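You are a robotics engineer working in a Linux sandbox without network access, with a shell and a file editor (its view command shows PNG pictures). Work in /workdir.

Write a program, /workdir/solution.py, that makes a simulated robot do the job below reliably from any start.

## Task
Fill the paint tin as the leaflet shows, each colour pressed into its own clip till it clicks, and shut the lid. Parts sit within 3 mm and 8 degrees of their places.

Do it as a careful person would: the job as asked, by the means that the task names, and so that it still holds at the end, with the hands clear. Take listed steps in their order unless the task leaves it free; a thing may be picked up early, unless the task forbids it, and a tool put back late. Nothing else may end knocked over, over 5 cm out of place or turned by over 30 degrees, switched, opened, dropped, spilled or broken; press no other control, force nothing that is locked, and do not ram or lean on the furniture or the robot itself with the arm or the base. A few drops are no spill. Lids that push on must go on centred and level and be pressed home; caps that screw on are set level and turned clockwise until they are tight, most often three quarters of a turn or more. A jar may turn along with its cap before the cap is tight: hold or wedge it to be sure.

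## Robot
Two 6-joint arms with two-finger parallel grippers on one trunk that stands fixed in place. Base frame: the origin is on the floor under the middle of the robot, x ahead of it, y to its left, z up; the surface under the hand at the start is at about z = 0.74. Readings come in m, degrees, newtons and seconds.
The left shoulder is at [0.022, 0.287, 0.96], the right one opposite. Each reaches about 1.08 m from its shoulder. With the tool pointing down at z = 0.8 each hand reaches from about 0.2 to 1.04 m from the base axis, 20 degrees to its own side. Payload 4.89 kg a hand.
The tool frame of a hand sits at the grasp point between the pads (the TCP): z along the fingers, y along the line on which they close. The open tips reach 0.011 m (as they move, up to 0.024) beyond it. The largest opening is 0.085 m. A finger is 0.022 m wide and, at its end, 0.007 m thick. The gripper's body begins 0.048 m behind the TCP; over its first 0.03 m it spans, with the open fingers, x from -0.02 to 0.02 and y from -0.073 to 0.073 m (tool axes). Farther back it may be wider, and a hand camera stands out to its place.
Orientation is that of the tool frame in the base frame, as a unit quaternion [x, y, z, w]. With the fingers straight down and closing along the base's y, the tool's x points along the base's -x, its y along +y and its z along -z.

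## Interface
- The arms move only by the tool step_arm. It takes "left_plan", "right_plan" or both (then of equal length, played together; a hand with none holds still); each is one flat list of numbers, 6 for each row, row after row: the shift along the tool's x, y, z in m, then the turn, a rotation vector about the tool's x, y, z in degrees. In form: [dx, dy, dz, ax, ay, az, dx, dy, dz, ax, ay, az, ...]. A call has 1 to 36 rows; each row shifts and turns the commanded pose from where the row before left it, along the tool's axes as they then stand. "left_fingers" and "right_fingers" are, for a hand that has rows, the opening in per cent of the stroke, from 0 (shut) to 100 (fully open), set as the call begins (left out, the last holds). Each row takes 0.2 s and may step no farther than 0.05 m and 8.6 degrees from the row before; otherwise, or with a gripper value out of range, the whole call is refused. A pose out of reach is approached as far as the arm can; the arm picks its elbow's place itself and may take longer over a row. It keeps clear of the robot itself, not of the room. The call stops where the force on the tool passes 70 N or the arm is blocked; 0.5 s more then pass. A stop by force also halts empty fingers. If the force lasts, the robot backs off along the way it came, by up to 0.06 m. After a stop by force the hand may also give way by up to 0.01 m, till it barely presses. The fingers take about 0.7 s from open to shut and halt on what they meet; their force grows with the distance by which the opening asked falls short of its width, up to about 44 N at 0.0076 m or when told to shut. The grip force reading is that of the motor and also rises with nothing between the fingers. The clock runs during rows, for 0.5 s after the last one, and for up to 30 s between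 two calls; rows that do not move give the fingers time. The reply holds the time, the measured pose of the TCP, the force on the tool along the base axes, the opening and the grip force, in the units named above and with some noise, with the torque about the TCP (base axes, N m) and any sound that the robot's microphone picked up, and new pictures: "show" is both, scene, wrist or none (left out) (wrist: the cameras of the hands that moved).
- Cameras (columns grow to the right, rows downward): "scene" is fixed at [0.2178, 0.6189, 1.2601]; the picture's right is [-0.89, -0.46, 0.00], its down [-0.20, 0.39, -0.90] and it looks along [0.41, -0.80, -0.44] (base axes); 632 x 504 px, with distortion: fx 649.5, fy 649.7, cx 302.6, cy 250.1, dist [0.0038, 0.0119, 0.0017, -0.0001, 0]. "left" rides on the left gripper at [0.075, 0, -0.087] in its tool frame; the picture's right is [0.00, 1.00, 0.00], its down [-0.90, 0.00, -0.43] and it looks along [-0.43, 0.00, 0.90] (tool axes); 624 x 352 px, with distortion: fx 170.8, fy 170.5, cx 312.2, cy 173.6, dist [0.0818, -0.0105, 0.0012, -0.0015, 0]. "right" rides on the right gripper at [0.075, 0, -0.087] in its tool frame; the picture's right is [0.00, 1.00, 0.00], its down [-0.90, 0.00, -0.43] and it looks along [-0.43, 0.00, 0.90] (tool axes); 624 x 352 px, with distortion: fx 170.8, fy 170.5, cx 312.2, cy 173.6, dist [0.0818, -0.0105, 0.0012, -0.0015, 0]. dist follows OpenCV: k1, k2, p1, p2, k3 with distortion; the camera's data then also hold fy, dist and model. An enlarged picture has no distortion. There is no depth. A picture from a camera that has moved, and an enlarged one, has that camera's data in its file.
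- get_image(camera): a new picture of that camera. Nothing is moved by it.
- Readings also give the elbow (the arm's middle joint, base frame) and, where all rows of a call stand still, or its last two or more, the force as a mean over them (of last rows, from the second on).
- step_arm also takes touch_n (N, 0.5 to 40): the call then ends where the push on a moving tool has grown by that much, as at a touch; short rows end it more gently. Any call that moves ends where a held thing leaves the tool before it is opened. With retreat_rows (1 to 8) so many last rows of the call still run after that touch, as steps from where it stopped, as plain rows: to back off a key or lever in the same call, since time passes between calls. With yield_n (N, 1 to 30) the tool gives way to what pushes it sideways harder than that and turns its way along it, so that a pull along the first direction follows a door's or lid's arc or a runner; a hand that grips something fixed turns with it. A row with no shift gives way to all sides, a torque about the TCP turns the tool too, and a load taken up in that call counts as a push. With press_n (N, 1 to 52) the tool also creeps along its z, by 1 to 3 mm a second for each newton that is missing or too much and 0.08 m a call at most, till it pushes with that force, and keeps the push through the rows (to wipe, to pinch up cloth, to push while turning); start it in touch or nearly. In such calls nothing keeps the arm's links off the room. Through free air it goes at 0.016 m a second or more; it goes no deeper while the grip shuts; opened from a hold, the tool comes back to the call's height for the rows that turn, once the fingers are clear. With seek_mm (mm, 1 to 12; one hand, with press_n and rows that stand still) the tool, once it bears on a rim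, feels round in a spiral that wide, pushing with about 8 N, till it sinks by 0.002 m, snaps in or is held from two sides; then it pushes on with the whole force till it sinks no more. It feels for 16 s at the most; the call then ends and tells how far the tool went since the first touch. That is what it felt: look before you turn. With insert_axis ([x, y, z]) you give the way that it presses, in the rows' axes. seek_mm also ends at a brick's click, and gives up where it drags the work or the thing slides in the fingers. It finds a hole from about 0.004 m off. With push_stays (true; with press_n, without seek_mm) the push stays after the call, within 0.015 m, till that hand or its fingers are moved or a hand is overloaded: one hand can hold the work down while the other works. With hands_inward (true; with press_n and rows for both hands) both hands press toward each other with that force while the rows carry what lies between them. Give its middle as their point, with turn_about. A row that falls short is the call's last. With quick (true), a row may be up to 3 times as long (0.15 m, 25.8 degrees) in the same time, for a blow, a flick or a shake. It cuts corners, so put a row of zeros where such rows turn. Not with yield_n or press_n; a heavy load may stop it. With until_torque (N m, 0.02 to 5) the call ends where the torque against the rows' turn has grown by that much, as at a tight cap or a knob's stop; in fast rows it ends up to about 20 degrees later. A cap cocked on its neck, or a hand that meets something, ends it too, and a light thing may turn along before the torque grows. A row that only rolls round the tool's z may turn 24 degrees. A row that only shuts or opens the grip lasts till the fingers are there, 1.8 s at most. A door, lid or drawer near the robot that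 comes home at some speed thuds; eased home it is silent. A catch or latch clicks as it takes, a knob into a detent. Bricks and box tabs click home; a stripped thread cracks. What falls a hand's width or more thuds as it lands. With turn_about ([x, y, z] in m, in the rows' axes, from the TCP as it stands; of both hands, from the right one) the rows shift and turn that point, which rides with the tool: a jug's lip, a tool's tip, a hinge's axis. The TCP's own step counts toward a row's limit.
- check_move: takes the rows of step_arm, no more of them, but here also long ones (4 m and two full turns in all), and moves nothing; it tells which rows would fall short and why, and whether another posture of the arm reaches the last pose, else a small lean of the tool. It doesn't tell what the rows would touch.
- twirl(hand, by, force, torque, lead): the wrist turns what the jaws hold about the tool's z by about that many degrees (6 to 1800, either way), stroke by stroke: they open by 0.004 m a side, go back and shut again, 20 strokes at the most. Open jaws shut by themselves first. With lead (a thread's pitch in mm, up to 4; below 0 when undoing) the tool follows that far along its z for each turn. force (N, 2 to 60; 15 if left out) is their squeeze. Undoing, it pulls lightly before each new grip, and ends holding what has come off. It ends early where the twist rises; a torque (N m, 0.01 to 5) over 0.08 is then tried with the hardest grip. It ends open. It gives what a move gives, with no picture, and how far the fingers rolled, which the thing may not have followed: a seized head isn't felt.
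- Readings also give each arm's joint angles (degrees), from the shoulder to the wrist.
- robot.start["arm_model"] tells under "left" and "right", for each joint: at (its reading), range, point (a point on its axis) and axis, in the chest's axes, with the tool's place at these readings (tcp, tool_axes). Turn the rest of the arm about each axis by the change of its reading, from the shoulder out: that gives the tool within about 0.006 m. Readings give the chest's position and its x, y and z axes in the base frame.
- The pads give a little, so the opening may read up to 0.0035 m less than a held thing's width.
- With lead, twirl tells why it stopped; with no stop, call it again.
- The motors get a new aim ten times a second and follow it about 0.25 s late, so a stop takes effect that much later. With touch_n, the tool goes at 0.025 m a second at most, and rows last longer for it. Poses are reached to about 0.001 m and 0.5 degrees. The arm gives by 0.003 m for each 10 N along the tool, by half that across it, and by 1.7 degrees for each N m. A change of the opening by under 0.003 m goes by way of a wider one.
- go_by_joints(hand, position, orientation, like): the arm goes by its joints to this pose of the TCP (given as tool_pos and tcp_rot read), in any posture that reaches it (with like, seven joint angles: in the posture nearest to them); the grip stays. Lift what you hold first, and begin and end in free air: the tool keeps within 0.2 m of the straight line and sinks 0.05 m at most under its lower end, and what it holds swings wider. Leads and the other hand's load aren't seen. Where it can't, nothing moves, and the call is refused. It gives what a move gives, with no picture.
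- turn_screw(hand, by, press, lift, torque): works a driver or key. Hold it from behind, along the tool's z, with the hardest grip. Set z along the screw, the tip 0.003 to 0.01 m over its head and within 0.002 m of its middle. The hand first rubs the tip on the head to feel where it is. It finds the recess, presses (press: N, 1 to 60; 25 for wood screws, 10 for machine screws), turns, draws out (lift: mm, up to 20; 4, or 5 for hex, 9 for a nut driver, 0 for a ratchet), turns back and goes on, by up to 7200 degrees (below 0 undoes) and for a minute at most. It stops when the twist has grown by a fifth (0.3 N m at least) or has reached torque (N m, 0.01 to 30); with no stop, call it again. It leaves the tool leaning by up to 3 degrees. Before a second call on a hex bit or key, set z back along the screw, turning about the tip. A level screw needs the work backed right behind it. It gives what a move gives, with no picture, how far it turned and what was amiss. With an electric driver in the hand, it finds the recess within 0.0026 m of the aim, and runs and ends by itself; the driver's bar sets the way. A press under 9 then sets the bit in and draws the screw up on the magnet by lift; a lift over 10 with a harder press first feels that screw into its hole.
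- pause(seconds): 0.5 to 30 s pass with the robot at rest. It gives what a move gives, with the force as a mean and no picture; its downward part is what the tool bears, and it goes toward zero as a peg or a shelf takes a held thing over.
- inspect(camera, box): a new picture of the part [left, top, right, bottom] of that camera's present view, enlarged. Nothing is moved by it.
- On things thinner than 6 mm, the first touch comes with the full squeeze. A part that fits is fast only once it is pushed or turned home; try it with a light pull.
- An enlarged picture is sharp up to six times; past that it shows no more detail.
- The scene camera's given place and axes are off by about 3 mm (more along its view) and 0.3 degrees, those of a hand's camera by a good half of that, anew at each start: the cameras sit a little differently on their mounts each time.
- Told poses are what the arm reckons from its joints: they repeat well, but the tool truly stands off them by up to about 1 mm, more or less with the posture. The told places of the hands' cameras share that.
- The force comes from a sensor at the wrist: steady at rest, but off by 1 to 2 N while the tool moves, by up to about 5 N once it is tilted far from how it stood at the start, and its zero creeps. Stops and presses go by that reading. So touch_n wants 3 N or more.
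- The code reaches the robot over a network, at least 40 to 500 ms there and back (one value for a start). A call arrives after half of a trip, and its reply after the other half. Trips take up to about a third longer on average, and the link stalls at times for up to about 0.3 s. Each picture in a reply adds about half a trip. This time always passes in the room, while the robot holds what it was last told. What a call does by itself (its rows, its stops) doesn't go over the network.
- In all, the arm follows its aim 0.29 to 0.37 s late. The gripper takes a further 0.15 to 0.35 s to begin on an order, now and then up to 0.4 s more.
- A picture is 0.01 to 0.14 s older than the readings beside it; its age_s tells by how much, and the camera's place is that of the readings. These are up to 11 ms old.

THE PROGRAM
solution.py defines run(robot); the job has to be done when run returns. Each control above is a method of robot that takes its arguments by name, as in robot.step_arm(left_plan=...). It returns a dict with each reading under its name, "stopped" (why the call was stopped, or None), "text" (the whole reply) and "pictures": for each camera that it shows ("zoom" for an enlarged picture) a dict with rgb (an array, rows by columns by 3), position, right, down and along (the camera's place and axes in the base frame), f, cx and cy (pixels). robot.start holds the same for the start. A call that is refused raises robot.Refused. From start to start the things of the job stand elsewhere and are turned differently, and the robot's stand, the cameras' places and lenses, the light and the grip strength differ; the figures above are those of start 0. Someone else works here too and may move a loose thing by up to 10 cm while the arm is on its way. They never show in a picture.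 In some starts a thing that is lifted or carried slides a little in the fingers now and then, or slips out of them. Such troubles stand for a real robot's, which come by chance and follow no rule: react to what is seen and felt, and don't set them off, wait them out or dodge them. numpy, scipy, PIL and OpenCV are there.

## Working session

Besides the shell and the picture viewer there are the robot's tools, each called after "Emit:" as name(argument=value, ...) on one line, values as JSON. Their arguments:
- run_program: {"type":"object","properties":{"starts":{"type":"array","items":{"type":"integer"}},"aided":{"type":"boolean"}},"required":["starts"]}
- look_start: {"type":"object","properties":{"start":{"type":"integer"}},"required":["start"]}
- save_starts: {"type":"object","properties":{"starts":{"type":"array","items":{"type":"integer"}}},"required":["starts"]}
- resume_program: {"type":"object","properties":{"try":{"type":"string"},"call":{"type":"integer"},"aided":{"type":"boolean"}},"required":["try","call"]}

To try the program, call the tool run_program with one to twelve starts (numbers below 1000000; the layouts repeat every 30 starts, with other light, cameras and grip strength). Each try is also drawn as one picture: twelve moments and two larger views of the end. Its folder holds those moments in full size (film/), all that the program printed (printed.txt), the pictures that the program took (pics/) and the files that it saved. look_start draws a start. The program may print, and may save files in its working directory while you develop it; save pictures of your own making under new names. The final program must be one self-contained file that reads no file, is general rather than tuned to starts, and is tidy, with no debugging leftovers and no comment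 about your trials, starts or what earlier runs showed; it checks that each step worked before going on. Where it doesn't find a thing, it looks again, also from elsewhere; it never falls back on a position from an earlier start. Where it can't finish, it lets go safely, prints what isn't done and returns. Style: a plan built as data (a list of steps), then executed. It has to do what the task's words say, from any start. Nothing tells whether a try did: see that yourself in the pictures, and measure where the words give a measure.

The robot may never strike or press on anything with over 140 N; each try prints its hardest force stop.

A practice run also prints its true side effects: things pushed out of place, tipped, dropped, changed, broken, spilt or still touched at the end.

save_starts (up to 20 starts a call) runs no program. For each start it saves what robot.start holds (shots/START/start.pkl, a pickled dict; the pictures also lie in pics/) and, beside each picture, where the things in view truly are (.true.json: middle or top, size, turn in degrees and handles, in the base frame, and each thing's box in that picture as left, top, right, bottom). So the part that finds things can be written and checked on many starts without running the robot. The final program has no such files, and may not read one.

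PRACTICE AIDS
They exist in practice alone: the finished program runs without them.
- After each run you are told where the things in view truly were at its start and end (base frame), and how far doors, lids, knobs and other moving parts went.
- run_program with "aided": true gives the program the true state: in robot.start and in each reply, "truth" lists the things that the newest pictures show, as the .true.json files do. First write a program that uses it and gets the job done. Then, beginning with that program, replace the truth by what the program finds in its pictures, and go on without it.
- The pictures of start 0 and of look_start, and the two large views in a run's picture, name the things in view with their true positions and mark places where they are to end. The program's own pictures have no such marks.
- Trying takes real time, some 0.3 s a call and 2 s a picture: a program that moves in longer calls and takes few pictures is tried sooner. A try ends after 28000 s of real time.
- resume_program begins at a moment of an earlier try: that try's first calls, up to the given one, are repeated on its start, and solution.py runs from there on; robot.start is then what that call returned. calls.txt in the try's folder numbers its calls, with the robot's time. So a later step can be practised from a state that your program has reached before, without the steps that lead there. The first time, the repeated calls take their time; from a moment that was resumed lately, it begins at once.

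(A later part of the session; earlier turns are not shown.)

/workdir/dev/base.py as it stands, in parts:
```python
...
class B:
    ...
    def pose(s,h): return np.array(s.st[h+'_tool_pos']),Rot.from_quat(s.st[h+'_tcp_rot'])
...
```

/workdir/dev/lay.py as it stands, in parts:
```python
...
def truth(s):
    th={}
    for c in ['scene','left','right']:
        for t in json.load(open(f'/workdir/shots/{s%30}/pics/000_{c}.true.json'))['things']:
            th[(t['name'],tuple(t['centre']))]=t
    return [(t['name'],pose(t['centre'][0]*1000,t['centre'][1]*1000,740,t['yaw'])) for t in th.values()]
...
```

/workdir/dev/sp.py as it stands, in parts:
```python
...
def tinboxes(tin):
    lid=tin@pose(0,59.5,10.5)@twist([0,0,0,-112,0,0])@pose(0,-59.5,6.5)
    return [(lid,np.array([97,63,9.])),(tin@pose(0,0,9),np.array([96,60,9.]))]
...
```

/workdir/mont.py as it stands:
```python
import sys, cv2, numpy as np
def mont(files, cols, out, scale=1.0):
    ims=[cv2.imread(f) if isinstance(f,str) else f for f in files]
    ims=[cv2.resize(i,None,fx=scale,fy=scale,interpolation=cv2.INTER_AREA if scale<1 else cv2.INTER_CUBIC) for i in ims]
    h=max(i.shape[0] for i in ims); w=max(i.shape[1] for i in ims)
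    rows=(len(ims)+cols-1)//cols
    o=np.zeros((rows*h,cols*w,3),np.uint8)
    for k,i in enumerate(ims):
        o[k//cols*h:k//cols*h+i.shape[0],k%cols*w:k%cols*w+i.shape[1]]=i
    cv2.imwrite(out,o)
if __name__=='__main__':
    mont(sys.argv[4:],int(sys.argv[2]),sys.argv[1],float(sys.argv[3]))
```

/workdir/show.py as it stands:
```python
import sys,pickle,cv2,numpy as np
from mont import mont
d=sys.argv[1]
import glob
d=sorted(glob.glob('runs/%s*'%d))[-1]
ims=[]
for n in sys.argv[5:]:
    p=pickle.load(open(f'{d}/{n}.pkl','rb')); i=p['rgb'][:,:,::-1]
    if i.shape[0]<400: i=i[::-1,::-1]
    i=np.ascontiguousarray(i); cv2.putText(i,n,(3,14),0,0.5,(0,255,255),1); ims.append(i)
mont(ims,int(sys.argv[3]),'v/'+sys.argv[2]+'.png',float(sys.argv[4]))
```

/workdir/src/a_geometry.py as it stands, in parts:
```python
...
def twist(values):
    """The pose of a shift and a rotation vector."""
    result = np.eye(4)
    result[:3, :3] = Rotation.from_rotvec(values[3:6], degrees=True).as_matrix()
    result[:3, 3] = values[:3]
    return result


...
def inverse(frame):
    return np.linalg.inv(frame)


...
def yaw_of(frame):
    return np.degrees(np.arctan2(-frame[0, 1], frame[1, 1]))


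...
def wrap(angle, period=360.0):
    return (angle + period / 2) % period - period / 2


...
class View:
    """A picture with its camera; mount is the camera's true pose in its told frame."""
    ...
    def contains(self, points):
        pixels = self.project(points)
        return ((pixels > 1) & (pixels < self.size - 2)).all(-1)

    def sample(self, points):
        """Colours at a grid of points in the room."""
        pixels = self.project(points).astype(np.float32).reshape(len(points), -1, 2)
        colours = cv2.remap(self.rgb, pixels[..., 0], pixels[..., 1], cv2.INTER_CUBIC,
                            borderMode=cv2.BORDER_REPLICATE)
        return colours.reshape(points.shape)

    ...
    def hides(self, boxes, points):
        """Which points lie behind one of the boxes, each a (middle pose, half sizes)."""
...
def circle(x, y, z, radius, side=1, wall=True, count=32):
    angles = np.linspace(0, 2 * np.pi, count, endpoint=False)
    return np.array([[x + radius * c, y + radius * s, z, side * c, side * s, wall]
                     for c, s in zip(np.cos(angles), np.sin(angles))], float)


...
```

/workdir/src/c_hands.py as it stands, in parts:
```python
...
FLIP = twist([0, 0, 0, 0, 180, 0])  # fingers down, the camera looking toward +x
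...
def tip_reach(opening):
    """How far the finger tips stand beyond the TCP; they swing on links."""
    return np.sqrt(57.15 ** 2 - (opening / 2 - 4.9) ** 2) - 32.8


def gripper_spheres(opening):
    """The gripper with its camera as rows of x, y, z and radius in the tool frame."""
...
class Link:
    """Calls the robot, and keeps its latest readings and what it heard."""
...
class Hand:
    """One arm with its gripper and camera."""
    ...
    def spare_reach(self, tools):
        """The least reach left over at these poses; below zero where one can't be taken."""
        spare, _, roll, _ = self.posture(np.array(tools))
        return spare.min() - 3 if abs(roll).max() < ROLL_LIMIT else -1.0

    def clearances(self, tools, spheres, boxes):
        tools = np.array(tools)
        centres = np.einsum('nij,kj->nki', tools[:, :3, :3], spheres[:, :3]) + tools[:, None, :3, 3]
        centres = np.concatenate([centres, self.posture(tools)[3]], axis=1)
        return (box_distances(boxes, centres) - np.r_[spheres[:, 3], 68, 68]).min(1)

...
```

```bash
cd /workdir && python - <<'EOF'
import json
names={}
for s in range(30):
    seen=set()
    for c in ['scene','left','right']:
        for t in json.load(open(f'/workdir/shots/{s}/pics/000_{c}.true.json'))['things']:
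            if t['name'] not in ('watercolour block','dabbing pad','water dipper','travel brush','paint tin'):
                names.setdefault(t['name'],{}).setdefault(s,set()).add(tuple(t['centre']))
for n,v in names.items(): print(n,len(v),list(v.items())[0])
print(json.load(open(f'/workdir/shots/0/pics/000_right.true.json'))['things'][0])
EOF
cat > dev/foot.py <<'EOF'
from sp import *
ims=[];out={}
for s in range(30):
    st=pickle.load(open(f'/workdir/shots/{s}/start.pkl','rb'))
    th=truth(s); tin=[p for n,p in th if n=='paint tin'][0]
    xs=np.arange(700,1150,2.);ys=np.arange(300,-800,-2.)
    Y,X=np.meshgrid(ys,xs); P=np.stack([X,Y,0*X+740],-1)
    J=np.zeros(X.shape,bool)
    for c in('right','left'):
        v=View(st['pictures'][c]); rgb=v.sample(P).clip(0,255)
        g=np.log((rgb[...,2]+8)/(rgb[...,0]+8)); g[~v.contains(P)|v.hides(tinboxes(tin),P)|(rgb.max(-1)<50)]=np.nan
        J[4:-4]|=(g[8:]-g[:-8])>0.2
    n=J.sum(1)*2
    rows=np.where(n>130)[0]; rows=rows[rows<rows[0]+8]; r=int(rows.mean())
    cols=ys[ndimage.binary_opening(J[r],np.ones(15))]
    v=View(st['pictures']['right']); yy=np.arange(-560,-760,-2.); xx=np.arange(400,1000,5.)
    Y,X=np.meshgrid(yy,xx); P=np.stack([X,Y,0*X+740],-1); rgb=v.sample(P).clip(0,255); g=np.log((rgb[...,2]+8)/(rgb[...,0]+8))
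    w=yy[3+np.median(g[:,6:]-g[:,:-6],0).argmax()]
    PP=np.array([p[:2,3] for n,p in th if n in('watercolour block','dabbing pad','water dipper','travel brush')])
    O=np.array([p[:2,3] for n,p in th if n not in('watercolour block','dabbing pad','water dipper','travel brush','paint tin')]).reshape(-1,2)
    print(s,'tin',tin[:2,3],'foot',xs[r],cols.min(),cols.max(),'wall',w,'parts-tin',PP.min(0)-tin[:2,3],PP.max(0)-tin[:2,3],'foot-part',xs[r]-PP[:,0].max(),xs[r]-PP[:,0].min(),'part-wall',PP[:,1].min()-w,PP[:,1].max()-w)
    out[s]=(xs[r],cols.min(),cols.max(),w)
pickle.dump(out,open('/workdir/dev/foot.pkl','wb'))
EOF
cd dev && python foot.py
```

```text
brush rest 2 (26, {(0.513, -0.095, 0.747)})
tape spindle 1 (27, {(0.726, 0.301, 0.781)})
{'name': 'paint tin', 'centre': [0.765, -0.085, 0.747], 'size': [0.188, 0.116, 0.014], 'yaw': -89.0, 'tilt': 0, 'foot_top_z': [0.74, 0.754], 'box': [407, 221, 472, 259]}
0 tin [765. -85.] foot 896.0 -328.0 102.0 wall -596.0 parts-tin [-258. -297.] [ 41. 298.] foot-part 90.0 389.0 part-wall 214.0 809.0
1 tin [ 654. -130.] foot 796.0 -48.0 150.0 wall -598.0 parts-tin [-292. -245.] [ 47. 222.] foot-part 95.0 434.0 part-wall 223.0 690.0
2 tin [ 719. -152.] foot 832.0 -378.0 44.0 wall -650.0 parts-tin [-344. -228.] [ 37. 205.] foot-part 76.0 457.0 part-wall 270.0 703.0
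3 tin [ 663. -186.] foot 844.0 -326.0 104.0 wall -596.0 parts-tin [-233. -192.] [149. 373.] foot-part 32.0 414.0 part-wall 218.0 783.0
4 tin [ 697. -118.] foot 838.0 -416.0 -156.0 wall -644.0 parts-tin [-275. -347.] [125. 283.] foot-part 16.0 416.0 part-wall 179.0 809.0
5 tin [ 657. -213.] foot 720.0 -574.0 272.0 wall -694.0 parts-tin [-275. -334.] [111. 253.] foot-part -48.0 338.0 part-wall 147.0 734.0
6 tin [ 656. -166.] foot 796.0 -182.0 90.0 wall -594.0 parts-tin [-304. -212.] [134. 335.] foot-part 6.0 444.0 part-wall 216.0 763.0
7 tin [ 757. -247.] foot 888.0 -400.0 32.0 wall -646.0 parts-tin [-293. -217.] [ 69. 411.] foot-part 62.0 424.0 part-wall 182.0 810.0
8 tin [ 688. -156.] foot 850.0 -72.0 106.0 wall -594.0 parts-tin [-276. -239.] [165. 325.] foot-part -3.0 438.0 part-wall 199.0 763.0
9 tin [ 753. -156.] foot 892.0 -328.0 12.0 wall -596.0 parts-tin [-281. -308.] [ 48. 354.] foot-part 91.0 420.0 part-wall 132.0 794.0
10 tin [ 624. -113.] foot 780.0 -314.0 -182.0 wall -596.0 parts-tin [-288. -237.] [150. 300.] foot-part 6.0 444.0 part-wall 246.0 783.0
11 tin [ 735. -113.] foot 896.0 -336.0 92.0 wall -596.0 parts-tin [-268. -266.] [115. 199.] foot-part 46.0 429.0 part-wall 217.0 682.0
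12 tin [726. -98.] foot 892.0 -406.0 -184.0 wall -590.0 parts-tin [-208. -273.] [104. 317.] foot-part 62.0 374.0 part-wall 219.0 809.0
13 tin [ 694. -134.] foot 812.0 -26.0 110.0 wall -594.0 parts-tin [-289. -211.] [125. 329.] foot-part -7.0 407.0 part-wall 249.0 789.0
14 tin [868. -93.] foot 988.0 -330.0 -180.0 wall -596.0 parts-tin [-294. -323.] [ 43. 211.] foot-part 77.0 414.0 part-wall 180.0 714.0
15 tin [665. -89.] foot 796.0 -350.0 180.0 wall -596.0 parts-tin [-308. -366.] [134. 272.] foot-part -3.0 439.0 part-wall 141.0 779.0
16 tin [ 741. -244.] foot 890.0 -402.0 -8.0 wall -700.0 parts-tin [-200. -260.] [147. 338.] foot-part 2.0 349.0 part-wall 196.0 794.0
17 tin [ 710. -141.] foot 846.0 -468.0 -20.0 wall -646.0 parts-tin [-325. -323.] [ 94. 244.] foot-part 42.0 461.0 part-wall 182.0 749.0
18 tin [746. -56.] foot 874.0 -300.0 126.0 wall -594.0 parts-tin [-303. -366.] [ 79. 251.] foot-part 49.0 431.0 part-wall 172.0 789.0
19 tin [ 654. -307.] foot 782.0 -166.0 300.0 wall -698.0 parts-tin [-325. -201.] [107. 407.] foot-part 21.0 453.0 part-wall 190.0 798.0
20 tin [ 624. -118.] foot 794.0 -290.0 144.0 wall -594.0 parts-tin [-211. -271.] [131. 308.] foot-part 39.0 381.0 part-wall 205.0 784.0
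21 tin [ 769. -115.] foot 900.0 -348.0 78.0 wall -596.0 parts-tin [-291. -263.] [ 47. 250.] foot-part 84.0 422.0 part-wall 218.0 731.0
22 tin [630. -89.] foot 806.0 -320.0 114.0 wall -596.0 parts-tin [-273. -276.] [ 72. 264.] foot-part 104.0 449.0 part-wall 231.0 771.0
23 tin [ 632. -127.] foot 792.0 -322.0 106.0 wall -594.0 parts-tin [-257. -227.] [118. 258.] foot-part 42.0 417.0 part-wall 240.0 725.0
24 tin [ 617. -149.] foot 790.0 -322.0 62.0 wall -648.0 parts-tin [-231. -274.] [128. 263.] foot-part 45.0 404.0 part-wall 225.0 762.0
25 tin [ 618. -211.] foot 794.0 -374.0 50.0 wall -648.0 parts-tin [-229. -261.] [121. 312.] foot-part 55.0 405.0 part-wall 176.0 749.0
26 tin [ 618. -118.] foot 802.0 -342.0 94.0 wall -596.0 parts-tin [-262. -226.] [145. 319.] foot-part 39.0 446.0 part-wall 252.0 797.0
27 tin [ 743. -103.] foot 902.0 -356.0 74.0 wall -598.0 parts-tin [-194. -307.] [120. 295.] foot-part 39.0 353.0 part-wall 188.0 790.0
28 tin [651. -77.] foot 792.0 -330.0 88.0 wall -594.0 parts-tin [-263. -337.] [ 84. 195.] foot-part 57.0 404.0 part-wall 180.0 712.0
29 tin [ 659. -153.] foot 846.0 -320.0 100.0 wall -596.0 parts-tin [-199. -205.] [142. 327.] foot-part 45.0 386.0 part-wall 238.0 770.0
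```

```bash
cd /workdir/dev && cat > foot2.py <<'EOF'
from sp import *
F=pickle.load(open('foot.pkl','rb')); ims=[]
for s in (1,4,5,6,8,9,10,12,13,14,15,16,19,24,17):
    st=pickle.load(open(f'/workdir/shots/{s}/start.pkl','rb'))
    th=truth(s)
    xs=np.arange(1050,650,-3.);ys=np.arange(300,-620,-3.)
    Y,X=np.meshgrid(ys,xs); P=np.stack([X,Y,0*X+740],-1)
    for c in('left','right'):
        v=View(st['pictures'][c]); im=np.ascontiguousarray(v.sample(P).clip(0,255).astype(np.uint8)[...,::-1])
        for n,p in th: cv2.circle(im,(int((300-p[1,3])/3),int((1050-p[0,3])/3)),2,(255,255,0),-1)
        r=int((1050-F[s][0])/3); cv2.line(im,(0,r),(20,r),(0,0,255));cv2.line(im,(285,r),(320,r),(0,0,255))
        for y in range(200,-600,-100): u=int((300-y)/3); cv2.line(im,(u,r+2),(u,r+(12 if y==0 else 6)),(255,0,0))
        cv2.putText(im,'%d'%s,(3,128),0,0.5,(0,255,255),1); ims.append(im)
mont(ims,6,'/workdir/v/foot.png',1.0)
EOF
python foot2.py
```

```text
(no output)
```

View /workdir/v/foot.png

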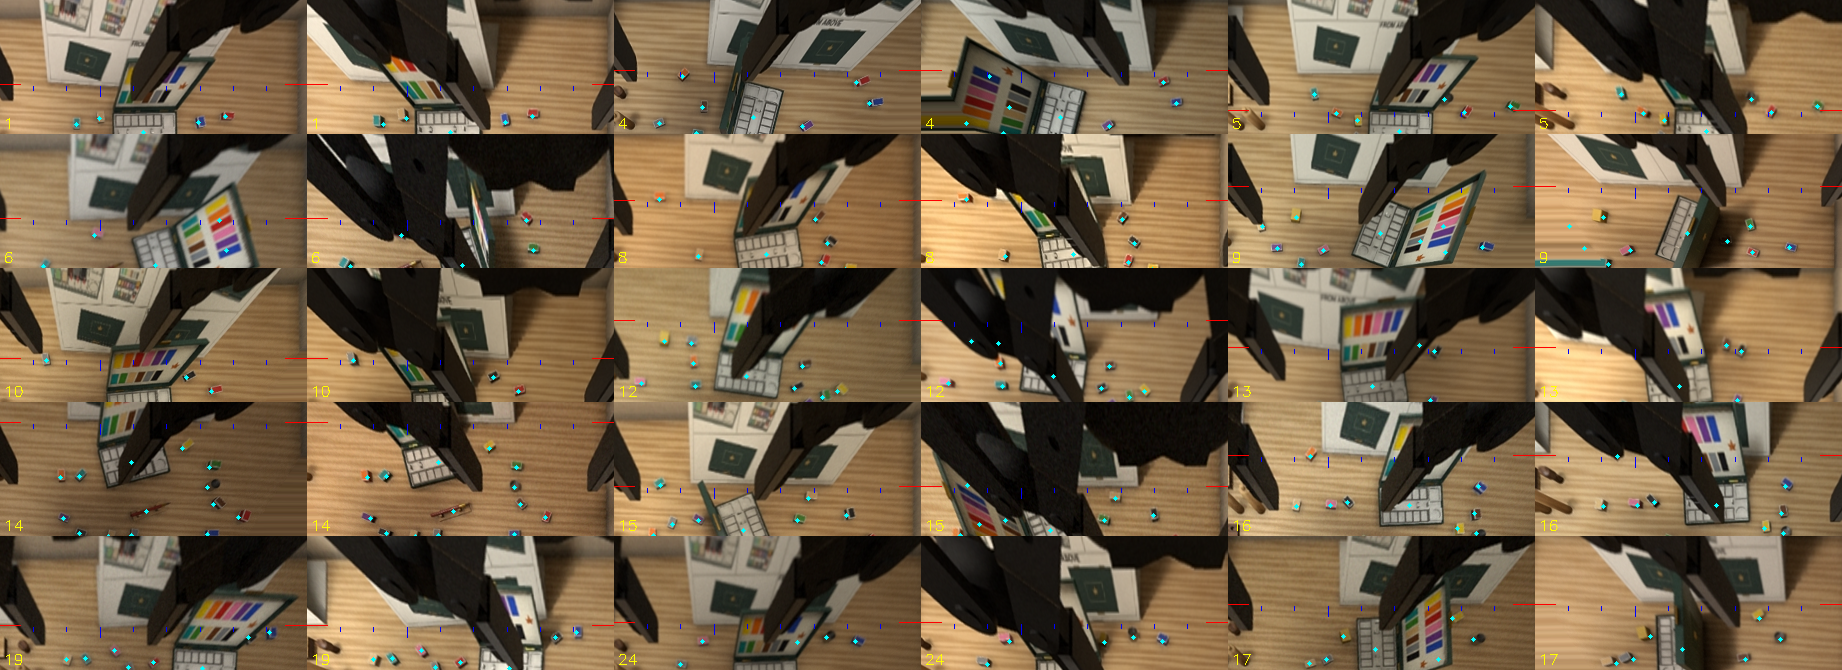

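```bash
cd /workdir/dev && cat > feas.py <<'EOF'
from sp import *
exec(open('/workdir/src/c_hands.py').read())
LEAF=dict(enumerate([(900,-113),(812,-62),(836,-167),(850,-111),(845,-197),(832,-185),(800,-122),(892,-184),(850,-110),(898,-112),(790,-90),(900,-122),(896,-196),(820,-30),(994,-115),(805,-135),(895,-192),(855,-247),(880,-87),(785,-210),(798,-73),(905,-135),(810,-103),(796,-108),(796,-108),(798,-162),(806,-124),(906,-141),(796,-121),(850,-110)]))
F=pickle.load(open('foot.pkl','rb'))
class Rb: pass
def boxes_for(s,tin,ang=112):
    lid=tin@pose(0,59.5,10.5)@twist([0,0,0,-ang,0,0])
    x,y=LEAF[s]
    return [(lid@pose(0,-59.5,6.5),np.array([94,58,6.5])),(lid@pose(0,-119,3),np.array([18,3,5.])),(tin@pose(0,0,7),np.array([94,58,7.])),
      (pose(x,y,740)@twist([0,0,0,0,30,0])@pose(20,0,153),np.array([20,214,153.])),(pose(600,F[s][3]-50,1000),np.array([900,50,900.])),(pose(600,0,640),np.array([900,900,100.]))]
if __name__=='__main__':
 for s in range(30):
    rb=Rb(); rb.start=pickle.load(open(f'/workdir/shots/{s}/start.pkl','rb')); link=Link(rb); H=[Hand(link,'right'),Hand(link,'left')]
    th=truth(s); tin=[p for n,p in th if n=='paint tin'][0]
    B=boxes_for(s,tin)
    for n,p in th:
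        if n=='watercolour block': opts=[(0,30),(180,30),(90,19),(270,19)]; z=6.5
        elif n=='dabbing pad': opts=[(0,34),(180,34),(90,26),(270,26)]; z=6.5
        elif n=='water dipper': opts=[(a,28) for a in range(0,360,30)]; z=6.5
        elif n=='travel brush': opts=[(0,9),(180,9)]; z=11
        else: continue
        res=[]
        for lean,bank in sorted([(l,b) for l in(0,-10,10,-20,20,-30,30,-40,40) for b in (0,-10,10,-20,20,-30,30)],key=lambda t:abs(t[0])+5*abs(t[1])):
          for i,(a,w) in enumerate(opts):
            for h in H:
                t=p@pose(0,0,z+abs(lean)*0.06+abs(bank)*.25,a)@twist([0,0,0,0,lean,0])@twist([0,0,0,bank,0,0])@FLIP@pose(z=-tip_reach(w))
                c=h.clearances([t],gripper_spheres(w+8),B[:-1])[0]
                if c>3 and h.spare_reach([t])>0: res.append((h.name[0],a,lean,bank,round(float(c),1)))
          if len(res)>2 or (res and res[0][2:4]==(0,0)): break
        if not res or res[0][2:4]!=(0,0) or (res[0][1]%180 and 'dipper' not in n):
            r=inverse(tin)@p
            print(s,n.split()[1],r[:2,3].astype(int),int(wrap(yaw_of(r),180)),res[:3])
EOF
python feas.py
```

```text
3 brush [ 58 105] 1 []
3 block [-90 180] -5 [('r', 270, 0, 0, 6.9), ('l', 270, 0, 0, 6.9)]
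3 block [-96  97] -35 [('r', 180, 20, 0, 6.1), ('l', 180, 20, 0, 6.1), ('r', 0, -30, 0, 5.8)]
3 block [164 115] -84 [('r', 270, 0, 0, 12.0), ('l', 270, 0, 0, 12.0)]
4 block [-86 154] 4 [('r', 90, 0, 0, 10.8), ('l', 90, 0, 0, 10.8)]
5 block [331  85] 62 [('r', 180, -10, 0, 12.8), ('r', 90, -10, 0, 23.3), ('r', 270, 10, 0, 23.3)]
6 block [-71 223] -57 [('r', 90, 0, 0, 5.4), ('r', 270, 0, 0, 16.5)]
6 block [144 136] -60 [('r', 270, -10, 0, 19.7), ('l', 270, -10, 0, 19.7), ('r', 0, -20, 0, 8.3)]
9 block [-69 303] 3 [('r', 270, -20, 0, 31.8), ('r', 90, 20, 0, 31.8), ('r', 270, -30, 0, 46.4)]
9 block [-87 168] -53 [('r', 180, -10, 0, 17.8), ('r', 90, -10, 0, 5.2), ('r', 0, 10, 0, 5.6)]
9 block [-20 120] 27 [('r', 270, -30, 0, 5.5), ('r', 90, 30, 0, 5.5), ('r', 270, -30, -10, 5.1)]
9 block [147  83] -14 [('r', 180, -10, 0, 20.2), ('l', 180, -10, 0, 20.2), ('r', 180, -20, 0, 38.2)]
10 block [151  86] -66 [('r', 90, 0, 0, 25.9), ('r', 270, 0, 0, 15.1)]
11 block [-81 125] -12 [('l', 180, -30, 0, 3.7), ('l', 0, 30, 0, 3.7), ('l', 180, -40, 0, 8.7)]
14 block [ 273 -237] -35 [('r', 180, -10, 0, 35.4), ('r', 270, -10, 0, 15.7), ('r', 0, 10, 0, 35.4)]
15 brush [-103  136] 58 [('r', 0, -20, 0, 5.0), ('l', 0, -20, 0, 5.0), ('r', 180, 20, 0, 5.0)]
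15 block [-166 -327] 21 [('r', 0, -20, 0, 20.2), ('r', 90, -20, 0, 26.9), ('r', 180, 20, 0, 20.2)]
15 block [ 78 116] -51 [('l', 270, -30, 0, 4.2), ('l', 90, 30, 0, 7.5), ('l', 0, -40, 0, 6.9)]
16 block [-288  162] -40 [('l', 90, 0, 0, 15.3)]
18 block [ -4 115] 8 [('r', 90, 20, 0, 11.9), ('l', 90, 20, 0, 11.9), ('l', 270, -30, 0, 9.5)]
18 block [  92 -354] 81 [('r', 0, -10, 0, 26.7), ('r', 90, -10, 0, 9.1), ('r', 180, 10, 0, 26.7)]
19 block [133  98] -48 [('r', 90, 0, 0, 10.3), ('r', 270, 0, 0, 10.3)]
20 block [-146  100] 77 [('r', 270, -10, 0, 14.5), ('l', 270, -10, 0, 14.5), ('r', 90, 10, 0, 6.9)]
21 block [ 85 128] 87 [('r', 180, 10, 0, 10.4), ('l', 180, 10, 0, 10.4), ('r', 0, -20, 0, 5.5)]
21 block [-40 138] 38 [('r', 270, -20, 0, 5.3), ('l', 270, -20, 0, 5.3), ('r', 90, 20, 0, 5.3)]
23 block [-40 113] 71 []
23 block [143  85] 54 [('r', 180, -10, 0, 8.7), ('r', 90, -10, 0, 14.7), ('r', 0, 10, 0, 8.7)]
24 block [103 111] -16 [('r', 90, 20, 0, 14.6), ('r', 180, -40, 0, 3.3), ('r', 0, 40, 0, 3.3)]
25 block [146  52] 54 [('r', 90, 0, 0, 13.4)]
27 block [-105  121] 46 [('l', 90, 10, 0, 11.0), ('l', 90, 10, -10, 12.1), ('l', 270, -20, 10, 10.8)]
28 block [-26 126] -90 [('r', 0, 10, 0, 8.9), ('l', 0, 10, 0, 8.9), ('r', 0, 20, 0, 8.4)]
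28 block [ 57 160] -23 [('r', 90, -10, 0, 10.3), ('l', 90, -10, 0, 10.3), ('r', 90, -20, 0, 28.9)]
28 block [ 66 112] 88 [('r', 0, 20, 0, 12.4), ('l', 0, 20, 0, 12.4), ('r', 180, -30, 0, 8.4)]
```

```bash
cd /workdir && for d in runs/00*; do echo $d $(ls $d | grep pkl | sed 's/.pkl//' | tr '\n' ' '); done; cat runs/009_start3/calls.txt | head -30 | cut -c1-220
```

```text
runs/003_start0 s1 w1 w2 w3 z2 z2_0 z2_1 z2_2 z2_3 z3
runs/004_start0 brush0 brush1 dip0 dip1 grip0 grip19 grip40 grip85 gripside lid3 lid6 lidf near0 near1 nearb0 nearb1 pad pink0 pink1 tin0 tin1 tin2 tin3 tin4 tin5 tin6 tin7
runs/005_start0 b0 b1 g0 g1 h0 h1 i0 i1 j0 j1 k0 k1 t0 t1
runs/006_start0
runs/007_start0 h t
runs/008_start3 l100 l15 l30 l45 l6 l60 l75 l88
runs/009_start3
1 2.8 s step_arm
2 5.1 s step_arm
3 6.5 s step_arm
4 8.2 s step_arm
5 9.8 s step_arm
6 11.4 s step_arm
7 13.6 s step_arm
8 13.7 s inspect
9 15.4 s step_arm
10 17.0 s step_arm
11 18.6 s step_arm
12 20.8 s step_arm
13 20.9 s inspect
14 22.6 s step_arm
15 24.1 s step_arm
16 25.8 s step_arm
17 27.9 s step_arm
18 28.1 s inspect
19 29.7 s step_arm
20 31.5 s step_arm
21 33.3 s step_arm
22 35.5 s step_arm
23 35.6 s inspect
24 37.3 s step_arm
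25 39.1 s step_arm
26 40.9 s step_arm
27 43.1 s step_arm
28 43.2 s inspect
29 44.8 s step_arm
30 46.6 s step_arm
```

```bash
cd /workdir && python show.py 004 a 3 0.8 brush0 brush1 dip0 dip1 pad tin1 && python show.py 007 b 2 0.8 h t && python mont.py v/a.png 1 1 v/a.png v/b.png
```

```text
(no output)
```

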